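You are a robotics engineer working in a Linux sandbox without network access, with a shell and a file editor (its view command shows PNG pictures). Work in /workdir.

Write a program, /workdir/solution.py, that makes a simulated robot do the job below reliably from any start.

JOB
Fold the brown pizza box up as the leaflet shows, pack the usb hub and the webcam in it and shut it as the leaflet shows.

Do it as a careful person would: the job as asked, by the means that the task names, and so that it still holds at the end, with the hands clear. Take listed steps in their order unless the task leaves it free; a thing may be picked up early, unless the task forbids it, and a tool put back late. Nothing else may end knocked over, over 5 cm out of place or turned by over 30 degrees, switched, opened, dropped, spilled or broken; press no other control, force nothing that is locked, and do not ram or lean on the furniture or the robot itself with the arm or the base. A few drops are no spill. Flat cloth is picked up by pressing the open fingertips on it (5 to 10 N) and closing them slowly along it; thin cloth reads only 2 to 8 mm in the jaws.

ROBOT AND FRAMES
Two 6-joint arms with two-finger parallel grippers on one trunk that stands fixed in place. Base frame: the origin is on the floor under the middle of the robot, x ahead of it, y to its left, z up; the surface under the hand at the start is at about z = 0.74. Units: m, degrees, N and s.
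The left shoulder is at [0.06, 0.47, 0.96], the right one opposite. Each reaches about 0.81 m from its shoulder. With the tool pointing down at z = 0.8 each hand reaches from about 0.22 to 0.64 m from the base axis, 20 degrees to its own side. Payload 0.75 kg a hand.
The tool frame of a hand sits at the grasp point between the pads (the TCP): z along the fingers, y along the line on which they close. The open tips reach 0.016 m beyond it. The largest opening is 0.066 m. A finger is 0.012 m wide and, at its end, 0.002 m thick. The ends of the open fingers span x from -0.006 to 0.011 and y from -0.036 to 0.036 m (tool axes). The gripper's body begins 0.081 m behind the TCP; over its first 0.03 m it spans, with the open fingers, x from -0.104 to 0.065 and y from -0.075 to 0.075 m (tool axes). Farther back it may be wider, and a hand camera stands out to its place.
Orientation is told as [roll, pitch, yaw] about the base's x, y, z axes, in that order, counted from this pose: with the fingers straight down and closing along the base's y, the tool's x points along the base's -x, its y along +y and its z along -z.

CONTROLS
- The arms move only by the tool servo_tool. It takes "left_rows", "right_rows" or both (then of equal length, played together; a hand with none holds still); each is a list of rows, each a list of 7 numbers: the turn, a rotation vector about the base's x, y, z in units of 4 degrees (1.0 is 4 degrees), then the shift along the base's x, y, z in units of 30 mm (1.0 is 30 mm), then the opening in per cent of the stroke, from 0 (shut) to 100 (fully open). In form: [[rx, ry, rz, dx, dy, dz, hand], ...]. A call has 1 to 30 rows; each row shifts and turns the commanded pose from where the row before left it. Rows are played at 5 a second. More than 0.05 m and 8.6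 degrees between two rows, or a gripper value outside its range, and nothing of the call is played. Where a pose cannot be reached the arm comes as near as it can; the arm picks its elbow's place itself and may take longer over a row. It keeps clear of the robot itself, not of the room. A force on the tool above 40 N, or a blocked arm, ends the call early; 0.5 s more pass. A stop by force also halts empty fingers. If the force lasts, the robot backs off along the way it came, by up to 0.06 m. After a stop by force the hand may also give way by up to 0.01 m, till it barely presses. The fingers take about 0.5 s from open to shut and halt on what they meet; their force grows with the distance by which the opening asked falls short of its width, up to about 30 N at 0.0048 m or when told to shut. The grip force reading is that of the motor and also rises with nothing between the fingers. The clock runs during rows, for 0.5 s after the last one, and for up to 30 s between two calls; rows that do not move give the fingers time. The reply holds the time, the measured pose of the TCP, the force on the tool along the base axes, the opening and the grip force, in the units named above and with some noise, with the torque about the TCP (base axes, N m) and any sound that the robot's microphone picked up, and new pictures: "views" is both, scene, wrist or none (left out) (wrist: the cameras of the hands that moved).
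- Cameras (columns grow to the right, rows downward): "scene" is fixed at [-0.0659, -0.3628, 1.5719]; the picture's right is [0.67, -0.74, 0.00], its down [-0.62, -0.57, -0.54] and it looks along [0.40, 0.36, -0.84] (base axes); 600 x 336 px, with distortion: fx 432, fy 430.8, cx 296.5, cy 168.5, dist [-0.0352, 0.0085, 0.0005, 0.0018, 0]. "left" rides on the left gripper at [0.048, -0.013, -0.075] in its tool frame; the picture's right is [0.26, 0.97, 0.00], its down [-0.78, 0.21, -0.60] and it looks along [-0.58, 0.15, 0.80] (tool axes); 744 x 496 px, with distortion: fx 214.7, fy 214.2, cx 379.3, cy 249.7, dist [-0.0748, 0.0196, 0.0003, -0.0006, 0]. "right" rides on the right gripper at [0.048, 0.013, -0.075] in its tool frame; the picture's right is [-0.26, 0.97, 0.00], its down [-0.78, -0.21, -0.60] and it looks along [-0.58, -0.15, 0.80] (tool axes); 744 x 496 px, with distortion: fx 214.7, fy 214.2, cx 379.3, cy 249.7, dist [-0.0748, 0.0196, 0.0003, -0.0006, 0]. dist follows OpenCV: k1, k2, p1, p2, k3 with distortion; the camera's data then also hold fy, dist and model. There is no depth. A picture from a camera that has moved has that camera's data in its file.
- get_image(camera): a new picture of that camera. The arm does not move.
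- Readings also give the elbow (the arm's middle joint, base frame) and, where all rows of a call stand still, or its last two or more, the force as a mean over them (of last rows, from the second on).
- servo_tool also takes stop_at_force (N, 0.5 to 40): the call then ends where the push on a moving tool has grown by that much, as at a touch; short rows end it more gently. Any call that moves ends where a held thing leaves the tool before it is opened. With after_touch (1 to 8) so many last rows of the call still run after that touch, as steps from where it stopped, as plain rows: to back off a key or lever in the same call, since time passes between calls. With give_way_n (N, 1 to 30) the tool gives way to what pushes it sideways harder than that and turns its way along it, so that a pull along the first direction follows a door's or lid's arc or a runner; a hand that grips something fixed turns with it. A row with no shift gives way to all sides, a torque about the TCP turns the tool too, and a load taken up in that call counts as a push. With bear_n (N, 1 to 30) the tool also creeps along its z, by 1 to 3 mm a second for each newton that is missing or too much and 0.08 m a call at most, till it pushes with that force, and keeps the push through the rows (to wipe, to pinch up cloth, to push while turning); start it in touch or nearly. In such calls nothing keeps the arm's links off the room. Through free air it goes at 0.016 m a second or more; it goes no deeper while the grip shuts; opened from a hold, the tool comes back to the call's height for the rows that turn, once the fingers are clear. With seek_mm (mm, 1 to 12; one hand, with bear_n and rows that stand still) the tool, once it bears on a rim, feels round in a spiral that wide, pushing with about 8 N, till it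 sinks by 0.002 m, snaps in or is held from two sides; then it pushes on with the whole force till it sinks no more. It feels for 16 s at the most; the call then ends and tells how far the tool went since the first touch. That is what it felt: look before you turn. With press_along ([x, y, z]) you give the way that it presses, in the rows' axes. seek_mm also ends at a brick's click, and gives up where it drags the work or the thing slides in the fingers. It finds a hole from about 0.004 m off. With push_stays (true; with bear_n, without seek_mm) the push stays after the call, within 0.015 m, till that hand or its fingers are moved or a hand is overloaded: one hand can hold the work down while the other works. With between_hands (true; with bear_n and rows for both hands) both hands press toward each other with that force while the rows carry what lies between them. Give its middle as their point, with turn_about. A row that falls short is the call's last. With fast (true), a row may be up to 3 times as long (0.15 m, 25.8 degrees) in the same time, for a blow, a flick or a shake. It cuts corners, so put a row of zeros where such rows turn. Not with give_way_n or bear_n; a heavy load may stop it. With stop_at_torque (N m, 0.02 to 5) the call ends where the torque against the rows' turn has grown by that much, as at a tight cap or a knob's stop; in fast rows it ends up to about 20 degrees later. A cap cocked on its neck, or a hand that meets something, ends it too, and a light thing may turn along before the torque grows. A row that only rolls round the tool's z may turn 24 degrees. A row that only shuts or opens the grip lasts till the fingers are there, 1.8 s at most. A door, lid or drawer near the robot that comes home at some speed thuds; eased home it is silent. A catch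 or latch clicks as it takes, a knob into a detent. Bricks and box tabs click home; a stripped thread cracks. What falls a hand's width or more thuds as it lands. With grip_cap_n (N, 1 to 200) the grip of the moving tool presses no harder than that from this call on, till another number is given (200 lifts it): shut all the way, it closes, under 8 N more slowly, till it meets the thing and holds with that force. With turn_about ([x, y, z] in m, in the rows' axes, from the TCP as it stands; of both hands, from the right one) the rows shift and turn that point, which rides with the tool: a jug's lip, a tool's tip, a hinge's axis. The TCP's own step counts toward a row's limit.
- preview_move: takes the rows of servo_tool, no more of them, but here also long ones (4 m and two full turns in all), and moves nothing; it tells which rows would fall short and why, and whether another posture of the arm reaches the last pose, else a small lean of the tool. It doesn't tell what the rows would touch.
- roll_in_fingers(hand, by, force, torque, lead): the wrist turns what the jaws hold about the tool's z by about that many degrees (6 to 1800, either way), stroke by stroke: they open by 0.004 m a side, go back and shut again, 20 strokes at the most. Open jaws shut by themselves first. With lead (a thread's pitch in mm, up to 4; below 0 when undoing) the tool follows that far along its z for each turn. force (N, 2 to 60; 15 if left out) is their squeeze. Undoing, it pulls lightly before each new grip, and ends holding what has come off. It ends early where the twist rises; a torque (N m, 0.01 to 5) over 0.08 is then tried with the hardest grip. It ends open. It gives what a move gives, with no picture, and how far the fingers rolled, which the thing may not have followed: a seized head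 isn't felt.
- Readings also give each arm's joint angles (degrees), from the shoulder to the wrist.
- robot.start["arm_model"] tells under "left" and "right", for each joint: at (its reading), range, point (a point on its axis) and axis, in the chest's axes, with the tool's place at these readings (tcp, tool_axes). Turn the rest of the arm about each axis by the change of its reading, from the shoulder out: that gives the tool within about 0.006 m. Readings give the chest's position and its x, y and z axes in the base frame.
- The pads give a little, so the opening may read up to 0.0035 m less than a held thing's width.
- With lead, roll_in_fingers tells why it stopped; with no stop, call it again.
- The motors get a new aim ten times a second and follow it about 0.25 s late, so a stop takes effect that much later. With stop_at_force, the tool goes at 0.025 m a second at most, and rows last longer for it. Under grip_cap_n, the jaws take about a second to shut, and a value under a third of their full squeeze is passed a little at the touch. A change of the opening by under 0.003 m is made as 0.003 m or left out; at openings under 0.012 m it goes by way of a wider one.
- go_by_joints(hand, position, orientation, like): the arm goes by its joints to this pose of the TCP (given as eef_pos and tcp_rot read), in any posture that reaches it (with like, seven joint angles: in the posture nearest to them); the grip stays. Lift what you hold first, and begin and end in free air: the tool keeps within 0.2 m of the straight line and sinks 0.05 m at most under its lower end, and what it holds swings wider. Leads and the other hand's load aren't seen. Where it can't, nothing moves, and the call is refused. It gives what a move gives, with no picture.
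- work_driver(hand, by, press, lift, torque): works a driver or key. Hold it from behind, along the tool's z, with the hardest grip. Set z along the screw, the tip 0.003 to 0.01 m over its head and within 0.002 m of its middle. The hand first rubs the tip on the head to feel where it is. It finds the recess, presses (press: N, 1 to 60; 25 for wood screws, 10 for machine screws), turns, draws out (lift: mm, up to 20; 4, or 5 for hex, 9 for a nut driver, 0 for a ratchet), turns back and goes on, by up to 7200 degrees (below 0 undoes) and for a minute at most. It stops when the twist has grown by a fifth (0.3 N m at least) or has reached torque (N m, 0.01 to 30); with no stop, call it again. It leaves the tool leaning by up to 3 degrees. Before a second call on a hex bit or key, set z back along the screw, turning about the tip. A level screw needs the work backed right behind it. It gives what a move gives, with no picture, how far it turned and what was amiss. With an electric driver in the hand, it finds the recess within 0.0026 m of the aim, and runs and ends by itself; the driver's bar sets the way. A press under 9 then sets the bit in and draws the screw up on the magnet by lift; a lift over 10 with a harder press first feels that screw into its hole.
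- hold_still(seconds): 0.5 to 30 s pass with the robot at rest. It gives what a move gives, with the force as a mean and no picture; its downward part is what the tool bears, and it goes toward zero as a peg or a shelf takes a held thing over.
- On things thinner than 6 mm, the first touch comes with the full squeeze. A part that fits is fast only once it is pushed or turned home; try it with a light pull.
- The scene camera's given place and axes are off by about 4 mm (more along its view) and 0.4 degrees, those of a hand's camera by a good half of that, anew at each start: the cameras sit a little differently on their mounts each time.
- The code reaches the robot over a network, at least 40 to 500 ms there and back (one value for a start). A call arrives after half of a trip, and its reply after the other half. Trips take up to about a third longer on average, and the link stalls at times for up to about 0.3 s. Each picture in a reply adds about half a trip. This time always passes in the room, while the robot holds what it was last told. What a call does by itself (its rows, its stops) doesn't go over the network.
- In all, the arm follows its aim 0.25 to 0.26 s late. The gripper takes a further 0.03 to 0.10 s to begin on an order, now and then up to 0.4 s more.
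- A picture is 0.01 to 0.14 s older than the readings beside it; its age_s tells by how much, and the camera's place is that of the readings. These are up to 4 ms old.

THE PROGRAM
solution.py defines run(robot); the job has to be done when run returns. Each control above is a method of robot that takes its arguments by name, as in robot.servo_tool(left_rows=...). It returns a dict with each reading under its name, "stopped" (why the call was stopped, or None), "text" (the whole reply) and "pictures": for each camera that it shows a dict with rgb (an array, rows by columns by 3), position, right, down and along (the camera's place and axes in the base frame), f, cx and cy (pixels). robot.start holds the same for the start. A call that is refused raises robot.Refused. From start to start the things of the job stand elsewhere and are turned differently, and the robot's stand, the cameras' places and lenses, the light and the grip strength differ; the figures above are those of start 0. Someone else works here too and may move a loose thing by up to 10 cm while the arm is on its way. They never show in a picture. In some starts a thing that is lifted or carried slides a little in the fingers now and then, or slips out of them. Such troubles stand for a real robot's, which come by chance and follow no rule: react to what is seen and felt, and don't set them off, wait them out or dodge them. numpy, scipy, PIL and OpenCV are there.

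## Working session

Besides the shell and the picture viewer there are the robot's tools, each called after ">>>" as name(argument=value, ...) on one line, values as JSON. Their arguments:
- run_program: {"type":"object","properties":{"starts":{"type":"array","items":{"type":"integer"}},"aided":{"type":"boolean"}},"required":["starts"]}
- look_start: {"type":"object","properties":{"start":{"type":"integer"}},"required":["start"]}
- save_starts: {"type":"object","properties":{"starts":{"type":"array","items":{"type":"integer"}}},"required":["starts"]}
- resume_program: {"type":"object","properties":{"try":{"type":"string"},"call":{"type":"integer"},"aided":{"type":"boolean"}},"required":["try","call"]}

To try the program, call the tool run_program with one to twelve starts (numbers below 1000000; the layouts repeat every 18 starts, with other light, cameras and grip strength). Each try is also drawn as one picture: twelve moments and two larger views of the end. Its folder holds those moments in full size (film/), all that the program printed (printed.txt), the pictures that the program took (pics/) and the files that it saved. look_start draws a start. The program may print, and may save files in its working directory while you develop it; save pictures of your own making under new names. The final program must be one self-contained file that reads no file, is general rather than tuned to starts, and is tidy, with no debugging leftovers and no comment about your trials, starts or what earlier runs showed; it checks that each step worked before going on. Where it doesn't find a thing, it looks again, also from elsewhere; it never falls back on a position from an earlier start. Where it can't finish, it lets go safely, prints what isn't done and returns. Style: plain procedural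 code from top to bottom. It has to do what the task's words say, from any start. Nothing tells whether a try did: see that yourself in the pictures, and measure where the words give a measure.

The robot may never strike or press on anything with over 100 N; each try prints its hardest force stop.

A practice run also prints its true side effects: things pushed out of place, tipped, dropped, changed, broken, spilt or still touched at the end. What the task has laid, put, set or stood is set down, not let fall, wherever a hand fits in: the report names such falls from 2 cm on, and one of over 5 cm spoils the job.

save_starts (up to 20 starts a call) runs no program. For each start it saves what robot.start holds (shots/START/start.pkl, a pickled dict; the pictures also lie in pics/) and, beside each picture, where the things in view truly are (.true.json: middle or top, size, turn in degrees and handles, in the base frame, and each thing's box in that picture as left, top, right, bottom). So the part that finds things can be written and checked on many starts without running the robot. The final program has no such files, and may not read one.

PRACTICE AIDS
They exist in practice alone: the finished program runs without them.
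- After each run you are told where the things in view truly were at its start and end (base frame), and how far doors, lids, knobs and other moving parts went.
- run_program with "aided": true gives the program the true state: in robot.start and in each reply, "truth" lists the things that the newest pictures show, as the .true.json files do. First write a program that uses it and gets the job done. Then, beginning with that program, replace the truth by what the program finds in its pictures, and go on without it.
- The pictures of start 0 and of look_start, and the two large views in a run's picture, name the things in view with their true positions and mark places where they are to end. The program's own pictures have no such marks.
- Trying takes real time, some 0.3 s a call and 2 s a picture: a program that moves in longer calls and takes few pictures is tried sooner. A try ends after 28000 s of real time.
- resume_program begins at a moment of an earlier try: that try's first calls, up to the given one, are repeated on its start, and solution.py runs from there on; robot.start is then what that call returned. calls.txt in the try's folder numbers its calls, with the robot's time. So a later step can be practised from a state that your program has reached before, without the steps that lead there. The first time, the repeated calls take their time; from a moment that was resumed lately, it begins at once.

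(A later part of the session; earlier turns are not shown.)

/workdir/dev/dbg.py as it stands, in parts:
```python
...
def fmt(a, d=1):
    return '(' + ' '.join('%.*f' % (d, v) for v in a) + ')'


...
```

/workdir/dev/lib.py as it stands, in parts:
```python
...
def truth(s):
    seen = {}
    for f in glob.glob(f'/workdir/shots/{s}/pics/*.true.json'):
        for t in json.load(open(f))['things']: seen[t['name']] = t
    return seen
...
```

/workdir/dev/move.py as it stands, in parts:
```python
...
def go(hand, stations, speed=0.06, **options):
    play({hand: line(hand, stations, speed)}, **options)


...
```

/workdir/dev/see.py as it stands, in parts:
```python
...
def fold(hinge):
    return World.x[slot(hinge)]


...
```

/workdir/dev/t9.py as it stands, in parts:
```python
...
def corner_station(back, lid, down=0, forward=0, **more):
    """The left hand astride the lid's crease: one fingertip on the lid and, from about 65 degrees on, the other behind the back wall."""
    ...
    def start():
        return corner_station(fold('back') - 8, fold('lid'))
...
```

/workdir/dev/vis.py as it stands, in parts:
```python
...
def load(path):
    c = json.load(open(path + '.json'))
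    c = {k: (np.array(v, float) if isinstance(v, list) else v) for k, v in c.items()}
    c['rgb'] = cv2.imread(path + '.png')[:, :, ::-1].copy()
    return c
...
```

```bash
cd /workdir/dev; cat dbg.py tb.py dry.py tmp.py r.sh build.sh
```

```text
import pickle
LOG = []


def overlay(view, scale=1.5, gain=1.4):
    im = cv2.resize(np.clip(view['rgb'][:, :, ::-1] * gain, 0, 255).astype(np.uint8), None, fx=scale, fy=scale, interpolation=cv2.INTER_CUBIC)
    panel, point, uv, normal, offset, sure = match_edges(true_camera(view), frames_now(), 3)
    for p, o, s in zip(uv, offset, sure):
        col = (0, 255, 0) if s > 0.1 and abs(o) < 1.5 else (0, 0, 255)
        cv2.circle(im, tuple(np.round(((p + 0.5) * scale - 0.5) * 4).astype(int)), 4, col, -1, shift=2)
    return im


def in_box(p):
    return box_axes().T @ (p - at(0, 0, 0)) * 1000


class Dbg:
    calls = 0
    looks = 0
    quiet = False
    last = {}


def fmt(a, d=1):
    return '(' + ' '.join('%.*f' % (d, v) for v in a) + ')'


def true_folds(reply):
    out = {}
    names = {'front wall': 'front', 'wall top': 'top', 'inner wall': 'inner', 'back wall': 'back', 'lid': 'lid', 'lid flap': 'flap',
             'right side': 'side+', 'left side': 'side-', 'right front ear': 'fear+', 'left front ear': 'fear-',
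             'right back ear': 'bear+', 'left back ear': 'bear-', 'right lid wing': 'wing+', 'left lid wing': 'wing-'}
    t = reply.get('truth') or []
    for thing in (t['things'] if isinstance(t, dict) else t):
        n = thing['name'][16:]
        if thing['name'].startswith('brown pizza box') and n in names:
            out[names[n]] = thing['now']
        if thing['name'] in ('usb hub', 'webcam'):
            out[thing['name']] = (*thing['centre'], thing['yaw'], thing.get('tilt', 0))
        if thing['name'] == 'brown pizza box':
            out['box'] = (*thing['centre'], thing['yaw'], thing['tilt'])
    return out


def trace(paths, call):
    r = Robot.reply
    Dbg.calls += 1
    entry = dict(kind='move', call=Dbg.n, reply={k: v for k, v in r.items() if k != 'pictures'}, x=World.x.copy(), hands={})
    for h in paths:
        entry['hands'][h] = dict(aim=Robot.aim[h], command=Robot.command[h], way=Robot.way[h], bias=Robot.bias[h], force=paths[h][-1][1], q=read_joints(h, r))
        if not Dbg.quiet:
            extra = [l for l in r['text'].split('\n') if not l.startswith(('left', 'right', 'chest', 'clock', 'truth', 'pictures'))]
            print('#%d %.0fs %s %s miss %s w %.0f %s' % (Dbg.n, r['clock'], h[0], fmt(in_box(tip_now(h)[0]), 0), fmt(in_box(tip_now(h)[0]) - in_box(aimed_tip(h)[0]), 0),
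                  r[h + '_gripper_width'] * 1000, ' '.join(l for l in extra if not l.startswith('stops so far'))[:200]))
    for l in r['text'].split('\n'):
        if 'sound' in l or 'click' in l or 'thud' in l: print('   #%d' % Dbg.n, l[:150])
    LOG.append(entry)


def shown(views, result):
    Dbg.looks += 1
    for v in views:
        cv2.imwrite('v%03d_%s.jpg' % (Dbg.looks, v['name']), overlay(v))
    LOG.append(dict(kind='look', call=Dbg.n, n=Dbg.looks, x=World.x.copy(), cov=World.cov.copy(), truth=Dbg.truth,
                    views=[{k: w for k, w in v.items() if k not in ('balanced', 'tint', 'light')} for v in views]))
    t = Dbg.truth
    print('  #%d look %d %s %d/%d' % (Dbg.n, Dbg.looks, ''.join(v['name'][0] for v in views), *result), 'box', fmt(World.x[:3] * (1000, 1000, 1), 0),
          'T', fmt(np.array(t['box']) * (1000, 1000, 1000, 1, 1), 0) if 'box' in t and (np.hypot(*(World.x[:2] - t['box'][:2])) > 0.005 or t['box'][4] > 1) else '',
          ' '.join('%s %.0f%s' % (h, t.get(h, fold(h)), '' if abs(t.get(h, 999) - fold(h)) < 3 else '?' if h not in t else '(est %.0f)' % fold(h)) for h in HINGES if h in t and abs(t[h] - Dbg.last.get(h, 0)) > 1.5 or h in t and abs(t[h] - fold(h)) >= 3))
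    Dbg.last.update({h: t[h] for h in HINGES if h in t and abs(t[h] - Dbg.last.get(h, 0)) > 1.5})


def dump(**more):
    pickle.dump(dict(first={k: Dbg.start[k] for k in ('arm_model', 'chest position', 'chest axes')}, start={}, log=LOG, white=World.white, **more), open('log.pkl', 'wb'))


class Counted:
    """Counts the calls as calls.txt does, and keeps the newest truth."""
    def __init__(self, robot, n=0):
        self.robot, self.start, self.Refused = robot, robot.start, robot.Refused
        Dbg.n, Dbg.truth = n, true_folds(robot.start)

    def __getattr__(self, name):
        def call(**kw):
            r = getattr(self.robot, name)(**kw)
            Dbg.n += 1
            if r.get('pictures'):
                Dbg.truth = true_folds(r)
            return r
        return call


def checkpoint(name, quiet=False, **more):
    state = dict(n=Dbg.n, looks=Dbg.looks, world={k: v for k, v in vars(World).items() if not k.startswith('__')},
                 robot={k: v for k, v in vars(Robot).items() if not k.startswith('__') and k not in ('link', 'reply', 'arms')},
                 reply={k: v for k, v in Robot.reply.items() if k != 'pictures'},
                 start={k: Dbg.start[k] for k in ('arm_model', 'chest position', 'chest axes')}, more=more)
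    pickle.dump(state, open('cp_%s.pkl' % name, 'wb'))
    if not quiet: print('== checkpoint %s at call %d' % (name, Dbg.n))


def restore(robot, blob):
    import base64
    state = pickle.loads(base64.b64decode(blob))
    for k, v in state['world'].items():
        setattr(World, k, v)
    for k, v in state['robot'].items():
        setattr(Robot, k, v)
    Dbg.start, Dbg.looks = state['start'], state['looks']
    Robot.arms = {h: Arm(state['start'], h) for h in HANDS}
    Robot.link = Counted(robot, state['n'])
    Robot.reply = dict(state['reply'], **{k: v for k, v in robot.start.items() if k != 'pictures'})
    return state['more']

def begin(robot):
    Dbg.start = robot.start
    connect(Counted(robot))
    for c in ('scene', 'left', 'right'):
        learn_white(c, robot.start['pictures'][c])
    for h in HANDS:
        seat_camera(prepare(h, robot.start), robot.start[h + '_gripper_width'])
    find_blank([prepare('scene', robot.start)])
    look('scene', reaches=(8, 5, 3, 3))
    for h in HANDS:
        look(h, reaches=(36, 30, 24, 16, 10, 6, 4, 3, 3))

def peek(*hands, **expected):
    loosen(BOX, (0.002, 0.002, 1))
    for h in hands:
        if h not in Robot.reply.get('pictures', {}):
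            Robot.reply = dict(Robot.reply, pictures=dict(Robot.reply.get('pictures', {}), **Robot.link.get_image(camera=h)['pictures']))
    t = Dbg.truth
    for k in HINGES:
        if k in t: doubt(slot(k), 1, t[k])
    if 'box' in t and (np.hypot(*(World.x[:2] - t['box'][:2])) > 0.006 or abs(World.x[2] - t['box'][3]) > 2):
        doubt(BOX, (0.002, 0.002, 1), (*t['box'][:2], t['box'][3]))
    look(*hands)
    checkpoint(str(Dbg.n), quiet=True)

def run(robot):
    try:
        if BLOB:
            rest(robot, **restore(robot, BLOB))
        else:
            main(robot)
    except Trouble as e:
        print('TROUBLE', e)
    except Exception:
        import traceback; print(traceback.format_exc())
    dump()

def told(out):
    tip, R = tip_now('left'); o = R[:, 1] * np.sign(R[:, 1] @ out)
    print('     inner', fmt(in_box(inner_tip('left', out))), 'tilt %.1f' % math.degrees(math.asin(o[2])), 'gf', Robot.reply['left_gripper_force'])
"""Kinematic dry run: reach and clearances."""
from lib import *
from scipy.spatial import cKDTree
import sys, os
def box_pts(x0,x1,y0,y1,z0,z1,step=8):
    g=np.stack(np.meshgrid(*[np.linspace(a,b,max(2,int((b-a)/step)+2)) for a,b in((x0,x1),(y0,y1),(z0,z1))],indexing='ij'),-1)
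    m=np.ones(g.shape[:3],bool); m[1:-1,1:-1,1:-1]=False; return g[m]
BODY=np.vstack([box_pts(-20,20,-72,72,-97,-77),box_pts(-40,10,-17,17,-132,-97),box_pts(-118,-40,-22,22,-136,-95),box_pts(40,65,-26,26,-91,-69),box_pts(-25,25,-25,25,-225,-132)])
def finger_pts(w):
    out=[]
    for z in np.r_[16:-53:-3]:
        d=16-z; x0,x1=-0.8-0.36*d,9+(0.21*d if d<35 else 7.3+0.38*(d-35)); y0,y1=0.08*d,1+0.42*d if d<60 else 26
        out+= [(x,y,z) for x in np.linspace(x0,x1,4) for y in (y0,y1)]
    out=np.vstack([out,box_pts(-20,20,0,24,-77,-55)]); out[:,1]+=w/2
    return np.vstack([out,out*(1,-1,1)])
def cloud(hand,q,grip):
    p,R,_=true_tool(hand,q); pts=Robot.arms[hand].forward(q)[3]
    f=p+finger_pts(grip*0.66)/1000@R.T; b=p+BODY/1000@R.T
    arm=np.vstack([pts[2]+(pts[4]-pts[2])*t+0.028*np.r_[np.eye(3),-np.eye(3)] for t in np.linspace(0,1,14)])
    return f,b,arm
GRID=[np.array([(x,y,0) for x in np.arange(-135,135,4) for y in np.arange(-192,330,4)])/1000][0]; GL=label_at(GRID[:,:2])
def box_cloud():
    Rs,ps=frames_now(); k=GL>=0
    return np.einsum('nij,nj->ni',Rs[GL[k]],GRID[k])+ps[GL[k]],GL[k]
class Dry:
    worst={}; fingers=bool(os.environ.get('F')); verbose=False; q={}; leaf=0.505; trail=[]
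def note(key,val,extra=''):
    if val<Dry.worst.get(key,(9,))[0]: Dry.worst[key]=(val,extra)
def play(paths,views=None,**opt):
    n=max(len(p) for p in paths.values()); bc,bl=box_cloud(); tree=cKDTree(bc); ft=(9,'','')
    for i in range(n):
        for h,p in paths.items():
            q,force,grip=p[min(i,len(p)-1)]; Robot.aim[h],Robot.force[h],Robot.grip[h]=q,force,grip
        C={h:cloud(h,Robot.aim[h],Robot.grip[h]) for h in HANDS}
        AL,AR=np.vstack(C['left']),np.vstack(C['right']); dd,ii=cKDTree(AL).query(AR); note('hands',dd.min(),'at'+fmt(in_box(AR[dd.argmin()]),0)+' '+list(paths)[0][0]+fmt(in_box(aimed_tip(list(paths)[0])[0]),0))
        for h in paths:
            f,b,a=C[h]; al=np.vstack(C[h]); q=Robot.aim[h]; tp=fmt(in_box(aimed_tip(h)[0]),0)
            note('table',np.vstack([b,a])[:,2].min()-TABLE,h[0]+tp)
            note('platform',np.maximum(al[:,0]-0.177,al[:,2]-0.835).min(),h[0]+tp)
            k=(al[:,2]<1.02)&(al[:,1]>-0.22)&(al[:,1]<0.48)
            if k.any(): note('leaflet',((Dry.leaf+(al[k,2]-TABLE)*0.727-al[k,0])*0.81).min(),h[0]+tp)
            dd,ii=tree.query(np.vstack([b,a])); note('body-box',dd.min(),h[0]+tp+NAMES[bl[ii[dd.argmin()]]])
            if Dry.fingers and h=='left': dd,ii=tree.query(f); ft=min(ft,(dd.min(),NAMES[bl[ii[dd.argmin()]]],tp))
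            note('upper',(q[1]*180/math.pi+30)/1000,h[0]+tp)
            note('bend',q[4]*180/math.pi/1000,h[0]+tp); note('elbow',q[2]*180/math.pi/1000,h[0]+tp)
            note('limit',np.minimum(q-Robot.arms[h].limits[:,0],Robot.arms[h].limits[:,1]-q).min()*180/math.pi/1000,h[0]+tp+fmt(np.degrees(q),0))
            if Dry.verbose and i==n-1: print('   ',h,tp,fmt(np.degrees(q),0))
    if Dry.fingers and 'left' in paths: print('  fingers %.0f %s %s'%(ft[0]*1000,ft[1],ft[2]))
    Dry.trail.append({h:(Robot.aim[h],Robot.grip[h]) for h in HANDS}|{'x':World.x.copy()})
    for h in HANDS: Robot.reply[h+'_gripper_width']=Robot.grip[h]*0.00066
    Robot.reply['clock']=Robot.reply.get('clock',0)+n*0.2+0.7; Dbg.n+=1+n//30
def read_joints(hand,reply): return Robot.aim.get(hand,np.radians(reply[hand+'_joint angles'])[JOINTS])
def checkpoint(name,**more):
    print('%-8s'%name,' '.join('%s %.0f%s'%(k,v*1000,' ['+e+']' if v<{'bend':0.015,'elbow':0.02,'limit':0.005}.get(k,0.012) else '') for k,(v,e) in Dry.worst.items()),'calls',Dbg.n); Dry.worst={}
def peek(*a,**folds):
    for k,v in folds.items(): World.x[slot(k)]=v
def look(*a,**k): return []
def dry_start(s=12,box=None):
    Robot.aim.clear(); d=offline(s); Robot.reply=dict(d); Dbg.n=0; Dry.worst={}; Dry.trail=[]; Dbg.dry=True
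    b=truth(s)['brown pizza box']; World.x[:3]=box if box is not None else (*b['centre'][:2],b['yaw'])
def draw(states,name='/workdir/my/a.png',k=1100):
    rows=[]
    for st in states:
        World.x=st['x']; bc,bl=box_cloud(); C={h:np.vstack(cloud(h,*st[h])) for h in HANDS}; row=[]
        for ax,ay,oy in(((0,-1,0),(1,0,0),0.5),((0,-1,0),(0,0,1),0.88),((1,0,0),(0,0,1),0.88)):
            im=np.full((400,560,3),255,np.uint8)
            for P,col in((bc,(60,120,190)),(C['left'],(200,0,0)),(C['right'],(0,130,0))):
                Q=(P-at(0,40,0))@box_axes(); u=(280+Q@ax*k).astype(int); v=(400*oy-Q@ay*k).astype(int); ok=(u>0)&(u<559)&(v>0)&(v<399); im[v[ok],u[ok]]=col; im[v[ok]+1,u[ok]]=col
            cv2.rectangle(im,(0,0),(559,399),(0,0,0)); row.append(im)
        rows.append(np.hstack(row))
    cv2.imwrite(name,np.vstack(rows))
import lib
for _k in ('play','read_joints','checkpoint','peek','look'): setattr(lib,_k,globals()[_k])
def use(*files):
    for f in files: exec(compile(open('/workdir/dev/'+f).read(),f,'exec'),lib.__dict__)
    for _k in ('play','read_joints','checkpoint','peek','look'): setattr(lib,_k,globals()[_k])
lib.tip_now=lib.aimed_tip; lib.told=lambda *a:None; lib.begin=lambda r:None
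from dry import *
import sys, base64
use('steps.py','t9.py')
class L:
    def hold_still(self, seconds): return Robot.reply
st=pickle.load(open('/workdir/'+sys.argv[1],'rb'))
dry_start(12,st['world']['x'][:3]); Robot.link=L(); Robot.arms={h: Arm(st['start'], h) for h in HANDS}
World.x=st['world']['x'].copy()
for k,v in st['robot'].items(): setattr(Robot,k,v)
lib.press_for=lambda h,f:f*0.7
import io,contextlib
o=io.StringIO()
with contextlib.redirect_stdout(o):
    try: lib.rest(None)
    except Trouble as e: print('TROUBLE',e); import traceback; print(traceback.format_exc()[-700:])
print('\n'.join(l for l in o.getvalue().split('\n') if not l.startswith('     ')))
#!/bin/bash
# r.sh run call 'steps'
cd /workdir/dev; sed -i "s/^STEPS = .*/STEPS = '$3'/" t9.py; C=$(cd ..; ls runs/$1_*/cp_$2.pkl); python3 tmp.py $C; CP=$C ./build.sh dbg.py tb.py steps.py t9.py
#!/bin/bash
# build.sh files...   (CP=runs/x/cp_name.pkl embeds a checkpoint)
cd /workdir/dev; cat model.py arm.py see.py move.py "$@" > ../solution.py
if [ -n "$CP" ]; then python3 -c "
import base64,pickle,sys
b=open('/workdir/$CP','rb').read(); open('/workdir/solution.py','a').write('\nBLOB = %r\n' % base64.b64encode(b).decode()); print('resume at call', pickle.loads(b)['n'])"
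else echo "BLOB = None" >> ../solution.py; fi
python3 -c "import ast;ast.parse(open('/workdir/solution.py').read())"
```

```bash
cd /workdir/dev; F=1 ./r.sh 059 free 'over pack steep p1 p2 p3 lower tuck close' | grep -v "fingers [0-9][0-9]\|held"
```

```text
resume at call 119Traceback (most recent call last):
  File "/workdir/dev/tmp.py", line 14, in <module>
    try: lib.rest(None)
         ~~~~~~~~^^^^^^
  File "t9.py", line 27, in rest
    step(name)
    ~~~~^^^^^^
  File "t9.py", line 15, in step
    globals()[name]()
    ~~~~~~~~~~~~~~~^^
  File "t9.py", line 534, in lower
    go('left', [dict(corner_station(fold('back') - 8, fold('lid'), back=0.06, shift=(0, 0, 0.12)), swing=True, grip=100)])
                     ~~~~~~~~~~~~~~^^^^^^^^^^^^^^^^^^^^^^^^^^^^^^^^^^^^^^^^^^^^^^^^^^^^^^^^^^^^^^
TypeError: corner_station() got multiple values for argument 'back'
```

```bash
cd /workdir/dev; python3 - <<'E'
s=open('t9.py').read()
s=s.replace("go('left', [dict(corner_station(fold('back') - 8, fold('lid'), back=0.06, shift=(0, 0, 0.12)), swing=True, grip=100)])","go('left', [dict(corner_station(fold('back') - 8, fold('lid')), back=0.06, shift=(0, 0, 0.12), swing=True, grip=100)])")
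open('t9.py','w').write(s)
E
F=1 ./r.sh 059 free 'over pack steep p1 p2 p3 lower tuck close' | grep -v "fingers [0-9][0-9]\|held"
```

```text
over     hands 280 table 105 platform 87 leaflet 92 body-box 52 upper 64 bend 40 elbow 45 limit 11 calls 4
pack     hands 243 table 67 platform 46 leaflet 95 body-box 20 upper 37 bend 28 elbow 56 limit 14 calls 20
  fingers 0 flap (-0 195 134)
steep    hands 112 table 44 platform 101 leaflet 79 body-box 5 [l(-0 163 150)flap] upper 14 bend 30 elbow 70 limit 28 calls 26
  fingers 1 wing+ (111 150 153)
   pinch 0.0
  fingers 1 flap (53 126 160)
  fingers 0 flap (53 127 160)
p1       hands 59 table 162 platform 127 leaflet 25 body-box 2 [l(47 134 158)flap] upper 40 bend 42 elbow 45 limit 21 calls 32
  fingers 1 wing- (-111 150 153)
   pinch 0.0
  fingers 0 flap (-45 138 157)
  fingers 0 flap (-45 138 157)
p2       hands 59 table 202 platform 56 leaflet 166 body-box 2 [l(-45 138 157)flap] upper 9 [l(-133 165 207)] bend 32 elbow 63 limit 31 calls 39
  fingers 1 flap (10 169 205)
   pinch 0.0
  fingers 1 flap (10 189 173)
  fingers 0 flap (10 200 153)
p3       hands 58 table 97 platform 46 leaflet 185 body-box 0 [l(10 195 161)flap] upper 20 bend 46 elbow 83 limit 18 calls 45
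  fingers 0 lid (-0 108 139)
lower    hands 109 table 81 platform 104 leaflet 102 body-box 0 [l(-0 62 68)flap] upper 25 bend 30 elbow 84 limit 26 calls 51
  fingers 1 lid (0 57 60)
   span 149.2 (-0.0 -65.7 87.6)
  fingers 2 back (-0 54 53)
   span 155.3 (-0.0 -71.8 56.3)
  fingers 1 lid (-0 54 52)
tuck     hands 94 table 65 platform 117 leaflet 90 body-box 60 upper 52 bend 32 elbow 103 limit 35 calls 56
  fingers 1 lid (-0 54 51)
down     hands 128 table 113 platform 117 leaflet 109 body-box 73 upper 59 bend 36 elbow 97 limit 39 calls 57
  fingers 2 back (-0 54 47)
close    hands 128 table 121 platform 117 leaflet 111 body-box 74 upper 47 bend 42 elbow 97 limit 39 calls 58

resume at call 119
```

>>> resume_program(try="059_start12", call=119, aided=true)

```text
start 12: the program ran to its end; ended at 620 s after 66 calls; force stops 0; side effects: none; picture: runs/064_start12/film.png
truly, at the start (base frame, m): brown pizza box middle [0.358, 0.087, 0.741], turned -5.0 degrees; usb hub middle [0.35, -0.286, 0.748], turned -26.0 degrees; brown pizza box inside top [0.358, 0.088, 0.743], turned -5.0 degrees; webcam middle [0.286, -0.18, 0.749], turned -42.0 degrees; brown pizza box front wall middle [0.349, -0.02, 0.741], turned to -0.0 degrees (shut 90.0, open 0.0); brown pizza box left side middle [0.251, 0.096, 0.741], turned to -0.0 degrees (shut 90.0, open 0.0); brown pizza box wall top middle [0.346, -0.049, 0.741], turned to -0.0 degrees (shut 90.0, open 0.0); brown pizza box right side middle [0.465, 0.077, 0.741], turned to -0.0 degrees (shut 90.0, open 0.0); brown pizza box left front ear middle [0.242, -0.011, 0.741], turned to -0.0 degrees (shut 90.0, open 0.0); brown pizza box inner wall middle [0.344, -0.077, 0.741], turned to -0.0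 degrees (shut 90.0, open 0.0); brown pizza box back wall middle [0.368, 0.194, 0.741], turned to -0.0 degrees (shut 90.0, open 0.0); brown pizza box right front ear middle [0.455, -0.03, 0.741], turned to -0.0 degrees (shut 90.0, open 0.0); brown pizza box left back ear middle [0.261, 0.202, 0.741], turned to 0.0 degrees (shut 90.0, open 0.0); brown pizza box right back ear middle [0.474, 0.184, 0.741], turned to 0.0 degrees (shut 90.0, open 0.0); hard disk middle [0.405, -0.398, 0.789], turned -90.0 degrees; leaflet middle [0.625, 0.015, 0.873], turned -89.0 degrees
truly, at the end (base frame, m): brown pizza box inside top [0.361, 0.044, 0.743], turned 0.0 degrees; brown pizza box wall top middle [0.361, -0.037, 0.793], turned to 81.9 degrees (shut 90.0, open 0.0); brown pizza box front wall middle [0.361, -0.04, 0.767], turned to 89.5 degrees (shut 90.0, open 0.0); brown pizza box inner wall middle [0.361, -0.033, 0.768], turned to 97.2 degrees (shut 90.0, open 0.0); brown pizza box lid flap middle [0.361, -0.028, 0.771], turned to 87.1 degrees (shut 90.0, open 0.0); brown pizza box left front ear middle [0.308, -0.036, 0.767], turned to 89.6 degrees (shut 90.0, open 0.0); brown pizza box lid middle [0.361, 0.049, 0.792], turned to 92.6 degrees (shut 90.0, open 0.0); brown pizza box back wall middle [0.362, 0.125, 0.767], turned to 87.5 degrees (shut 90.0, open 0.0); brown pizza box left lid wing middle [0.285, 0.046, 0.773], turned to 91.6 degrees (shut 90.0, open 0.0); brown pizza box left side middle [0.279, 0.042, 0.767], turned to 89.7 degrees (shut 90.0, open 0.0); brown pizza box right side middle [0.443, 0.041, 0.767], turned to 89.9 degrees (shut 90.0, open 0.0); brown pizza box left back ear middle [0.308, 0.121, 0.767], turned to 89.4 degrees (shut 90.0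, open 0.0); leaflet middle [0.625, 0.015, 0.873], turned -89.0 degrees; hard disk middle [0.405, -0.398, 0.789], turned -90.0 degrees; memory module middle [0.288, -0.398, 0.769], turned -90.0 degrees; slotted holder middle [0.337, -0.42, 0.754], turned -90.0 degrees
truly, parts that move: brown pizza box front wall turns from 90 (shut) to 0 (open) degrees: -0 at the start, -0 to 90.5 on the way, 89.5 at the end; brown pizza box left side turns from 90 (shut) to 0 (open) degrees: -0 at the start, -0 to 89.7 on the way, 89.7 at the end; brown pizza box wall top turns from 90 (shut) to 0 (open) degrees: -0 at the start, -0 to 82.1 on the way, 81.9 at the end; brown pizza box right side turns from 90 (shut) to 0 (open) degrees: -0 at the start, -0 to 90 on the way, 89.9 at the end; brown pizza box left front ear turns from 90 (shut) to 0 (open) degrees: -0 at the start, -0 to 90 on the way, 89.6 at the end; brown pizza box inner wall turns from 90 (shut) to 0 (open) degrees: -0 at the start, -0 to 98.4 on the way, 97.2 at the end; brown pizza box back wall turns from 90 (shut) to 0 (open) degrees: -0 at the start, -0 to 90.5 on the way, 87.5 at the end; brown pizza box right front ear turns from 90 (shut) to 0 (open) degrees: -0 at the start, -0 to 90 on the way, 89.6 at the end
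  #120 look 57 r 76/295 box (347 98 -4) T  front 90 top 82 inner 98 back 35 flap 12 side+ 90 bear+ 87 side- 89 fear- 90 bear- 88
  #122 look 58 r 35/222 box (357 46 -1) T  
== checkpoint over at call 123
webcam (0.286, -0.18, 0.749, -42.0, 0)
   held 29.3
  #131 look 59 r 214/612 box (357 47 -1) T  
webcam (-25.5 -6.9 12.0) (-91.0, 0)
usb hub (0.35, -0.286, 0.748, -26.0, 0)
   held 33.099999999999994
  #139 look 60 r 179/576 box (357 46 -1) T  
usb hub (27.4 -5.6 11.0) (89.0, 0)
== checkpoint pack at call 139
  #140 look 61 r 225/577 box (357 44 -1) T  
  #141 look 62 r 160/520 box (357 45 -1) T  
  #142 look 63 l 7/238 box (357 45 -1) T  
  #144 look 64 l 40/211 box (356 48 -1) T  back 90 lid 60 bear+ 90 bear- 90
  #146 look 65 l 57/219 box (355 47 -1) T  back 46 lid 32 bear+ 87 bear- 88
== checkpoint steep at call 146
  #147 look 66 l 174/396 box (356 47 -0) T  
   pinch 1.7
  #150 look 67 l 74/654 box (358 47 -1) T  back 48 lid 27 flap -14 fear+ 90 wing+ 154
  #152 look 68 l 164/605 box (357 49 -0) T  back 47 lid 29 flap -2 wing+ 92
== checkpoint p1 at call 153
  #155 look 69 l 190/452 box (358 48 0) T  
   pinch 1.7
  #158 look 70 l 143/614 box (357 50 -0) T  back 35 lid 42 flap -17 wing- 153
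  #160 look 71 l 103/632 box (358 49 -0) T  lid 32 flap -2 wing- 92
== checkpoint p2 at call 161
  #162 look 72 l 188/464 box (358 49 -0) T  back 42
   pinch 1.7
  #165 look 73 l 25/160 box (359 48 -1) T  back 24 lid 27 flap 116
  #167 look 74 l 48/491 box (359 46 -2) T (358 51 741 -1 0) lid 31 flap 64
== checkpoint p3 at call 168
  #170 look 75 l 53/164 box (357 49 -1) T  back 30
  #172 look 76 l 64/163 box (357 51 -1) T  back 90 lid 65 bear+ 90 bear- 90
  #174 look 77 r 121/335 box (359 50 -1) T  flap 61
== checkpoint lower at call 174
  #177 look 78 r 100/362 box (359 49 -1) T  lid 69 flap 117
   span 144.7 (-3.8 -62.0 86.5)
  #178 look 79 r 76/343 box (359 48 -1) T  lid 80 flap 123
   span 146.9 (-3.4 -64.1 58.5)
  #179 look 80 r 158/345 box (359 45 -1) T  back 87 lid 91 flap 89
== checkpoint tuck at call 179
  #181 look 81 lr 214/562 box (360 45 -0) T  back 90
== checkpoint down at call 181
  #183 look 82 lr 353/761 box (360 42 -0) T  back 88 lid 93 flap 87
  #185 look 83 r 177/364 box (360 42 -0) T  
== checkpoint close at call 185
```

View /workdir/runs/064_start12/film.png

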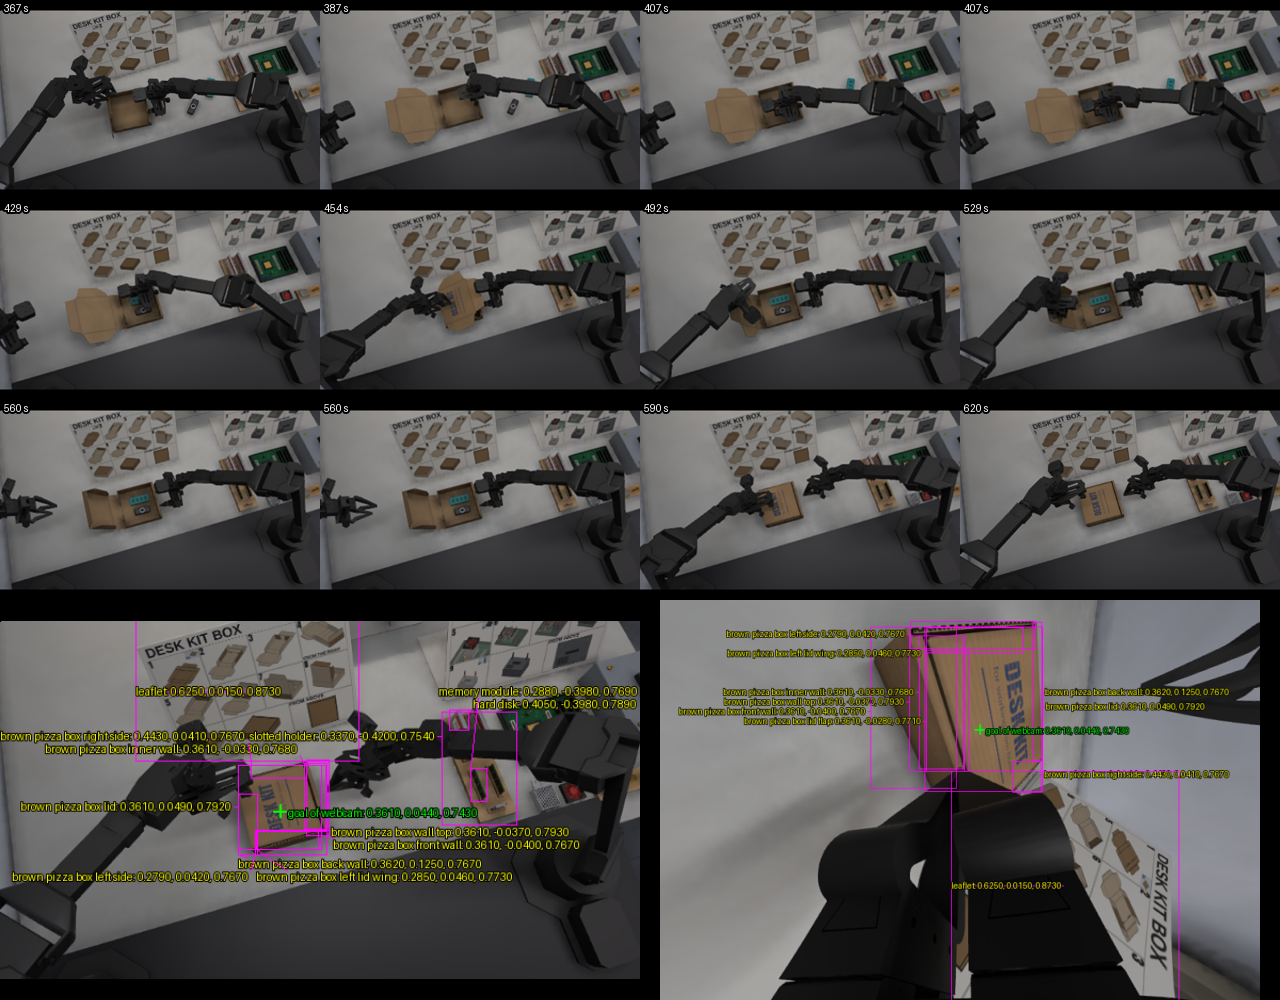

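```bash
cd /workdir; cp dev/t9.py dev/old/t9_064.py; cp dev/steps.py dev/old/steps_064.py; cp dev/move.py dev/old/move_064.py; cp dev/see.py dev/old/see_064.py; ls runs/064_start12 | head -80; cat dev/lib.py dev/rd.py dev/tile.py dev/crop.py dev/vis.py dev/lay.py
```

```text
calls.txt
cp_120.pkl
cp_122.pkl
cp_131.pkl
cp_139.pkl
cp_140.pkl
cp_141.pkl
cp_142.pkl
cp_144.pkl
cp_146.pkl
cp_147.pkl
cp_150.pkl
cp_152.pkl
cp_155.pkl
cp_158.pkl
cp_160.pkl
cp_162.pkl
cp_165.pkl
cp_167.pkl
cp_170.pkl
cp_172.pkl
cp_174.pkl
cp_177.pkl
cp_178.pkl
cp_179.pkl
cp_181.pkl
cp_183.pkl
cp_185.pkl
cp_close.pkl
cp_down.pkl
cp_lower.pkl
cp_over.pkl
cp_p1.pkl
cp_p2.pkl
cp_p3.pkl
cp_pack.pkl
cp_steep.pkl
cp_tuck.pkl
film
film.png
log.pkl
pics
printed.txt
solution.py
v057_right.jpg
v058_right.jpg
v059_right.jpg
v060_right.jpg
v061_right.jpg
v062_right.jpg
v063_left.jpg
v064_left.jpg
v065_left.jpg
v066_left.jpg
v067_left.jpg
v068_left.jpg
v069_left.jpg
v070_left.jpg
v071_left.jpg
v072_left.jpg
v073_left.jpg
v074_left.jpg
v075_left.jpg
v076_left.jpg
v077_right.jpg
v078_right.jpg
v079_right.jpg
v080_right.jpg
v081_left.jpg
v081_right.jpg
v082_left.jpg
v082_right.jpg
v083_right.jpg
import os
_d = os.path.dirname(os.path.abspath(__file__))
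for _f in ('model.py', 'arm.py', 'see.py', 'move.py', 'dbg.py'):
    exec(compile(open(os.path.join(_d, _f)).read(), _f, 'exec'))
import json, glob, pickle, time
from vis import load
np.set_printoptions(suppress=True, linewidth=200)
def truth(s):
    seen = {}
    for f in glob.glob(f'/workdir/shots/{s}/pics/*.true.json'):
        for t in json.load(open(f))['things']: seen[t['name']] = t
    return seen
class Fake:
    def __init__(self, start): self.start = start
def offline(s):
    d = pickle.load(open(f'/workdir/shots/{s}/start.pkl', 'rb')); connect(Fake(d))
    World.x = np.zeros(len(SPREAD)); World.cov = np.diag(SPREAD ** 2)
    for c in ('scene', 'left', 'right'): learn_white(c, d['pictures'][c])
    return d
"""rd.py run [first] : the moves of a run, in the box's frame."""
from lib import *
import sys
d = pickle.load(open(glob.glob('/workdir/runs/%s_*/log.pkl' % sys.argv[1])[0], 'rb'))
st = d['start'] if 'arm_model' in d['start'] else pickle.load(open('/workdir/shots/12/start.pkl', 'rb'))
Robot.arms = {h: Arm(d.get('first', st), h) for h in HANDS}
lo, hi = (int(sys.argv[2]) if len(sys.argv) > 2 else 0), (int(sys.argv[3]) if len(sys.argv) > 3 else 999)
for k, e in enumerate(d['log']):
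    k = e.get('call', k)
    if not lo <= k <= hi: continue
    World.x = e['x']
    if e['kind'] == 'look':
        print('   look', e['n'], fmt(World.x[:3] * (1000, 1000, 1), 0), {k: round(v) for k, v in e['truth'].items() if k in HINGES and abs(v) > 2}); continue
    r = e['reply']
    for h, s in e['hands'].items():
        p, R, _ = true_tool(h, s['q']); p2, R2, _ = true_tool(h, s['aim']); z = box_axes().T @ R[:, 2]
        print(k, '%.0fs' % r['clock'], h[0], fmt(in_box(p + R @ TIP), 0), 'miss', fmt((p + R @ TIP - p2 - R2 @ TIP) @ box_axes() * 1000, 0), 'lean', fmt(np.degrees(np.arctan2(-z[:2], -z[2])), 0),
              'w %.0f gf %.0f' % (r[h + '_gripper_width'] * 1000, r[h + '_gripper_force']), 'F', fmt(r[h + '_contact_force'], 0), 'cmd', fmt(s['force'], 0), 'STOP' if r['stopped'] else '')
import sys, cv2, numpy as np
# tile.py cols width files...
cols, w = int(sys.argv[1]), int(sys.argv[2]); ims = []
for f in sys.argv[3:]:
    im = cv2.imread(f)
    if im is None: continue
    if not f.endswith('.jpg'): im = np.clip(im * 1.5, 0, 255).astype(np.uint8)
    if 'left' in f or 'right' in f: im = cv2.rotate(im, cv2.ROTATE_180)
    im = cv2.resize(im, (w, int(w * im.shape[0] / im.shape[1])), interpolation=cv2.INTER_AREA if w < im.shape[1] else cv2.INTER_CUBIC)
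    cv2.putText(im, f.split('/')[-1][:-4], (5, 18), 0, 0.6, (0, 255, 255), 2); ims.append(im)
h = max(i.shape[0] for i in ims); ims = [np.pad(i, ((0, h - i.shape[0]), (0, 0), (0, 0))) for i in ims]
ims += [ims[0] * 0] * (-len(ims) % cols)
cv2.imwrite('/workdir/my/a.png', np.vstack([np.hstack(ims[i:i + cols]) for i in range(0, len(ims), cols)]))
import sys, cv2, numpy as np
# crop.py cols x0 y0 x1 y1 scale gain files...
cols=int(sys.argv[1]); x0,y0,x1,y1=map(int,sys.argv[2:6]); s=float(sys.argv[6]); g=float(sys.argv[7]); ims=[]
for f in sys.argv[8:]:
    im=cv2.imread(f)
    if 'left' in f or 'right' in f: im=cv2.rotate(im,cv2.ROTATE_180)
    im=(255*np.clip(im[y0:y1,x0:x1]/255*g,0,1)**0.7).astype(np.uint8)
    im=cv2.resize(im,None,fx=s,fy=s,interpolation=cv2.INTER_CUBIC); cv2.putText(im,f.split('/')[-1][:-4],(5,18),0,0.6,(0,255,255),2); ims.append(im)
ims+=[ims[0]*0]*(-len(ims)%cols)
cv2.imwrite('/workdir/my/a.png',np.vstack([np.hstack(ims[i:i+cols]) for i in range(0,len(ims),cols)]))
import json, numpy as np, cv2
def load(path):
    c = json.load(open(path + '.json'))
    c = {k: (np.array(v, float) if isinstance(v, list) else v) for k, v in c.items()}
    c['rgb'] = cv2.imread(path + '.png')[:, :, ::-1].copy()
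    return c
def project(c, P):
    d = np.asarray(P, float) - c['position']
    z = d @ c['along']; zz = np.maximum(z, 1e-4)
    x = d @ c['right'] / zz; y = d @ c['down'] / zz
    k1, k2, p1, p2, k3 = c['dist']; r2 = x * x + y * y
    s = 1 + k1 * r2 + k2 * r2 ** 2 + k3 * r2 ** 3
    u = x * s + 2 * p1 * x * y + p2 * (r2 + 2 * x * x); v = y * s + p1 * (r2 + 2 * y * y) + 2 * p2 * x * y
    out = np.stack([c['f'] * u + c['cx'], c['fy'] * v + c['cy']], -1)
    out[(z < 1e-3) | (r2 > 9)] = -1e4
    return out
def rectify(c, o, a, b, na, nb):
    # pixel (i,j) -> o + a*j + b*i
    j, i = np.meshgrid(np.arange(na), np.arange(nb))
    P = np.array(o) + j[..., None] * np.array(a) + i[..., None] * np.array(b)
    uv = project(c, P).astype(np.float32)
    return cv2.remap(c['rgb'], uv[..., 0], uv[..., 1], cv2.INTER_CUBIC)
from lib import *
def rect(c,s,yaw):
    R=turn((0,0,1),yaw)[:2,:2]; return np.array(c[:2])+(np.array([[1,1],[1,-1],[-1,-1],[-1,1]])*np.array(s[:2])/2)@R.T
ims=[]
for s in range(18):
    T=truth(s); im=np.full((330,480,3),255,np.uint8); k=430
    def px(p): p=np.atleast_2d(p); return np.c_[(0.62-p[:,1])*k,(0.78-p[:,0])*k].astype(np.int32)
    b=T['brown pizza box']; R=turn((0,0,1),b['yaw'])[:2,:2]
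    for n in NAMES: cv2.polylines(im,[px(np.array(PANELS[n][3])/1000@R.T+b['centre'][:2])],True,(40,90,160))
    for n,t in T.items():
        if 'pizza' in n or 'centre' not in t or 'size' not in t: continue
        col={'usb hub':(160,160,0),'webcam':(0,0,0),'leaflet':(0,160,0)}.get(n,(0,0,255))
        cv2.polylines(im,[px(rect(t['centre'],t['size'],t['yaw']))],True,col,2 if n in('usb hub','webcam') else 1)
    for sh in (0.47,-0.47): cv2.circle(im,tuple(px(np.array([0.06,sh]))[0]),int(0.6*k),(200,200,200))
    cv2.line(im,tuple(px(np.array([0.177,0.7]))[0]),tuple(px(np.array([0.177,-0.7]))[0]),(100,100,100))
    cv2.line(im,tuple(px(np.array([0,0]))[0]),tuple(px(np.array([0.8,0]))[0]),(220,220,220))
    cv2.putText(im,str(s),(5,20),0,0.7,(0,0,0),2); cv2.rectangle(im,(0,0),(479,329),(0,0,0)); ims.append(im)
ims+=[ims[0]*0]*2
cv2.imwrite('/workdir/my/a.png',np.vstack([np.hstack(ims[i:i+4]) for i in range(0,20,4)]))
```

```bash
cd /workdir; python3 dev/tile.py 5 380 runs/064_start12/v06[1-9]*.jpg runs/064_start12/v07*.jpg runs/064_start12/v08[02]*.jpg
```

```text
(no output)
```

View /workdir/my/a.png

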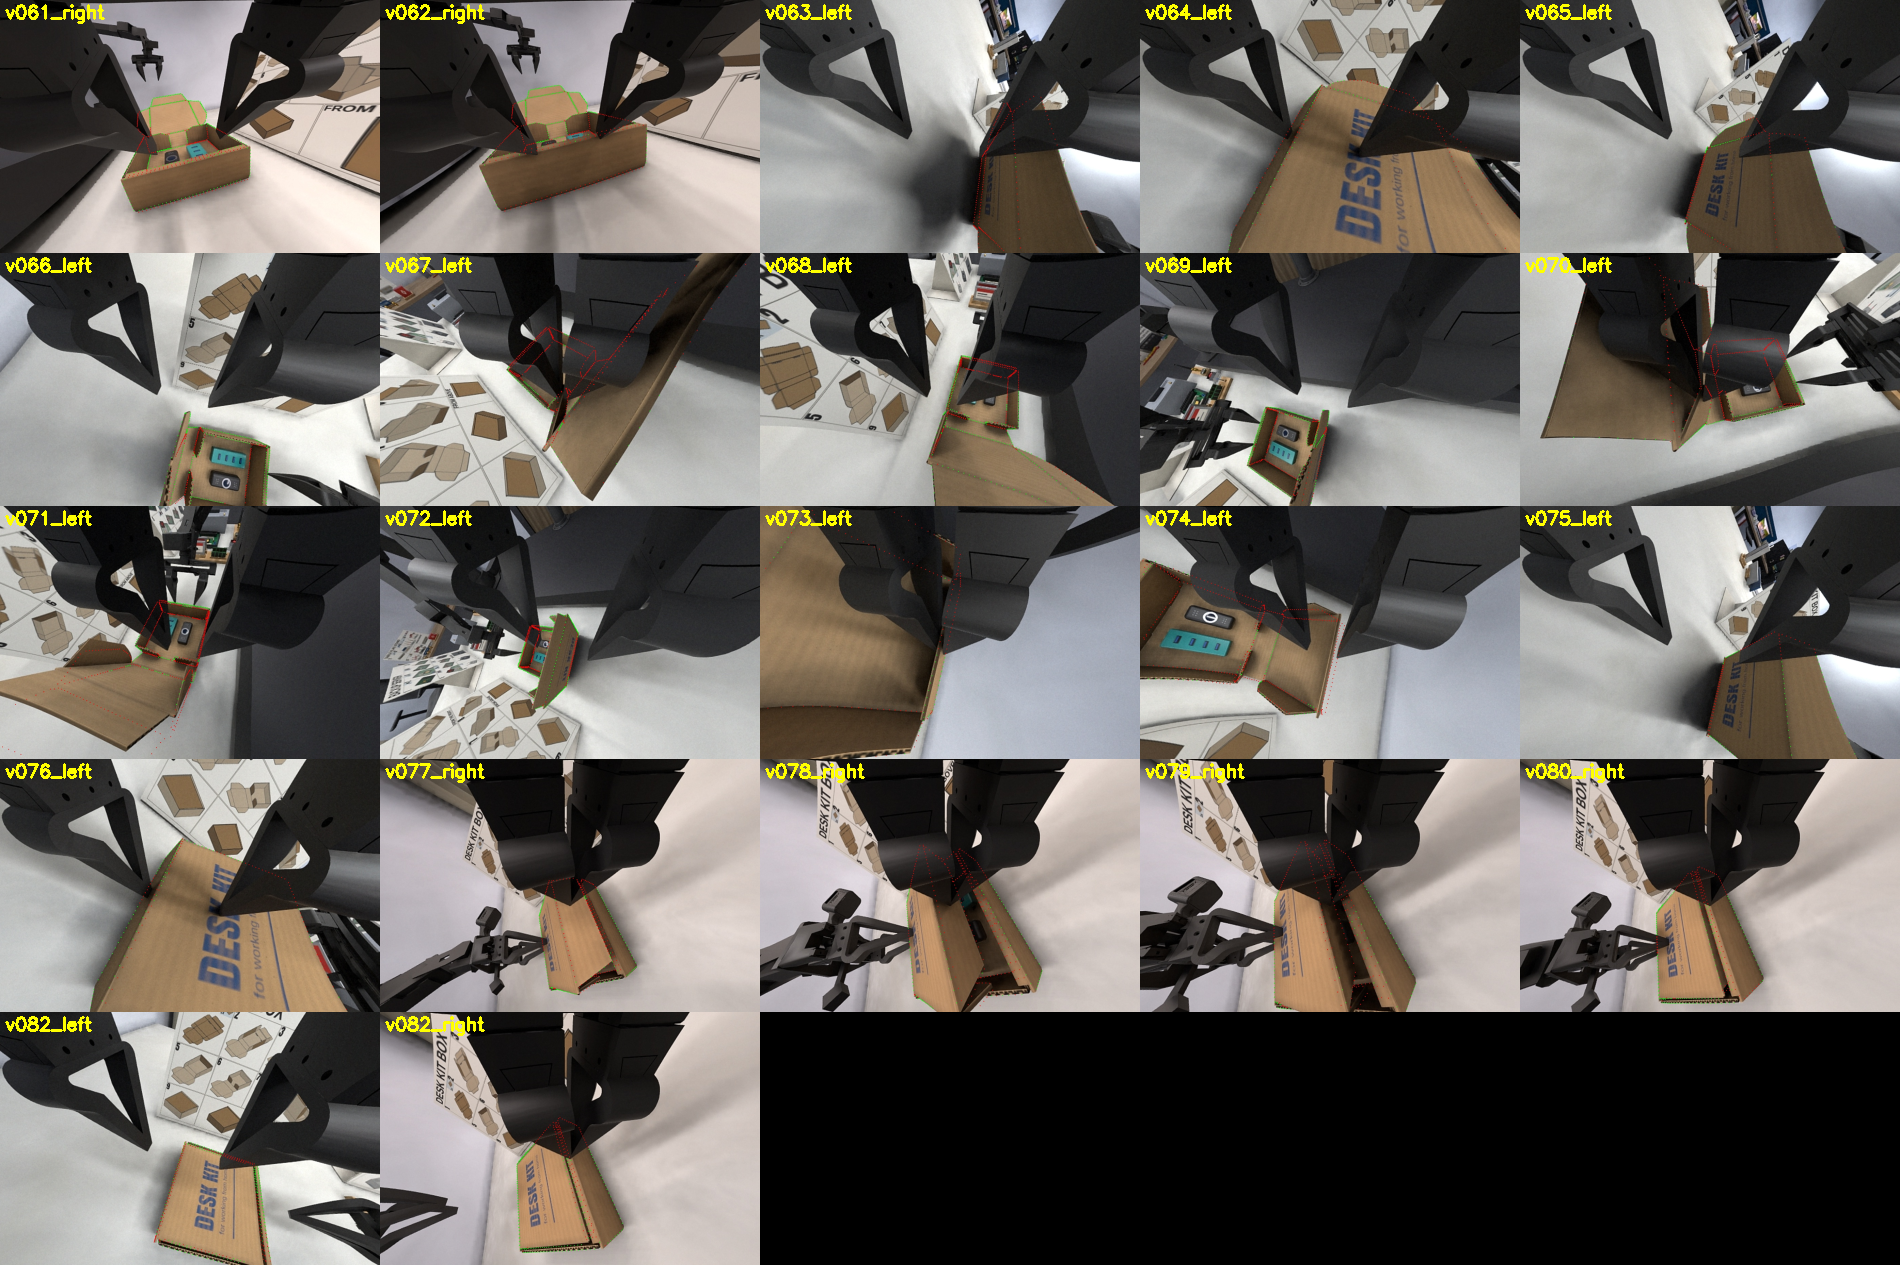

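```bash
cd /workdir/dev; python3 lay.py; python3 - <<'E'
from lib import *
for s in range(18):
    T=truth(s); d=pickle.load(open(f'/workdir/shots/{s}/start.pkl','rb'))
    f=lambda n: fmt((*T[n]['centre'][:2],),2)+'%4.0f'%T[n]['yaw'] if n in T else '-'
    print(s,'hub',f('usb hub'),'cam',f('webcam'),'leaf',f('leaflet'),'L',fmt(d['left_eef_pos'],2),'R',fmt(d['right_eef_pos'],2),'scene',fmt(d['pictures']['scene']['position'],2))
print(T['usb hub']['size'],T['webcam']['size'], T['leaflet']['size'])
E
```

```text
0 hub (0.32 -0.26) 147 cam (0.36 -0.19)  -3 leaf - L (0.35 0.06 1.01) R (0.41 -0.28 0.98) scene (-0.07 -0.36 1.57)
1 hub (0.42 -0.12) -62 cam (0.34 -0.11) -91 leaf - L (0.38 0.28 0.99) R (0.28 -0.08 1.05) scene (0.18 0.12 1.74)
2 hub (0.49 -0.13) 148 cam (0.32 -0.10)  -5 leaf - L (0.41 0.25 0.97) R (0.33 -0.13 1.00) scene (0.19 0.13 1.77)
3 hub (0.44 -0.16) 149 cam (0.24 -0.11)  78 leaf - L (0.35 0.22 1.03) R (0.28 -0.08 1.05) scene (0.10 0.27 1.75)
4 hub (0.55 -0.23)  70 cam (0.44 -0.23)  26 leaf - L (0.32 0.14 1.01) R (0.37 -0.19 0.99) scene (0.07 0.05 2.13)
5 hub (0.50 -0.04)-140 cam (0.29 -0.05)-152 leaf - L (0.38 0.33 1.06) R (0.35 -0.02 0.98) scene (0.11 0.22 1.76)
6 hub (0.45 -0.24)   4 cam (0.29 -0.17)-172 leaf (0.62 0.04) -88 L (0.34 0.09 0.99) R (0.37 -0.20 1.04) scene (-0.13 -0.02 1.50)
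7 hub (0.27 -0.12)-162 cam (0.39 -0.09)-155 leaf - L (0.36 0.22 1.03) R (0.33 -0.12 1.00) scene (0.13 0.08 1.76)
8 hub (0.50 -0.22)-167 cam (0.33 -0.21) -74 leaf - L (0.35 0.06 1.00) R (0.35 -0.23 1.04) scene (0.18 0.05 1.75)
9 hub (0.60 -0.24) -11 cam (0.38 -0.26)  84 leaf - L (0.27 0.11 1.07) R (0.36 -0.21 1.05) scene (-0.07 -0.36 1.56)
10 hub (0.46 -0.24)-176 cam (0.34 -0.18)  90 leaf - L (0.34 0.11 1.03) R (0.38 -0.17 0.97) scene (0.08 0.04 1.79)
11 hub (0.37 -0.26)  -6 cam (0.54 -0.18)  93 leaf - L (0.34 0.08 0.97) R (0.41 -0.24 0.98) scene (0.15 -0.07 1.75)
12 hub (0.35 -0.29) -26 cam (0.29 -0.18) -42 leaf (0.62 0.01) -89 L (0.35 0.06 0.97) R (0.34 -0.25 1.04) scene (0.07 0.04 1.76)
13 hub (0.55 -0.16)  32 cam (0.41 -0.14)-159 leaf - L (0.33 0.12 1.04) R (0.37 -0.20 1.05) scene (-0.03 -0.43 1.47)
14 hub (0.57 -0.23) -82 cam (0.34 -0.22)  72 leaf - L (0.35 0.05 0.96) R (0.45 -0.27 1.00) scene (0.06 -0.15 1.72)
15 hub (0.57 -0.16) 179 cam (0.47 -0.07) -55 leaf (0.66 0.17)-100 L (0.37 0.19 0.97) R (0.28 -0.08 1.06) scene (-0.14 0.00 1.49)
16 hub (0.32 -0.11) 130 cam (0.44 -0.08) -71 leaf (0.66 0.26) -90 L (0.39 0.24 1.03) R (0.34 -0.10 1.03) scene (0.17 0.19 1.74)
17 hub (0.47 -0.06) -67 cam (0.29 -0.14)  91 leaf - L (0.40 0.37 0.99) R (0.29 -0.03 1.07) scene (0.19 0.19 1.81)Traceback (most recent call last):
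  File "<stdin>", line 6, in <module>
KeyError: 'leaflet'
```

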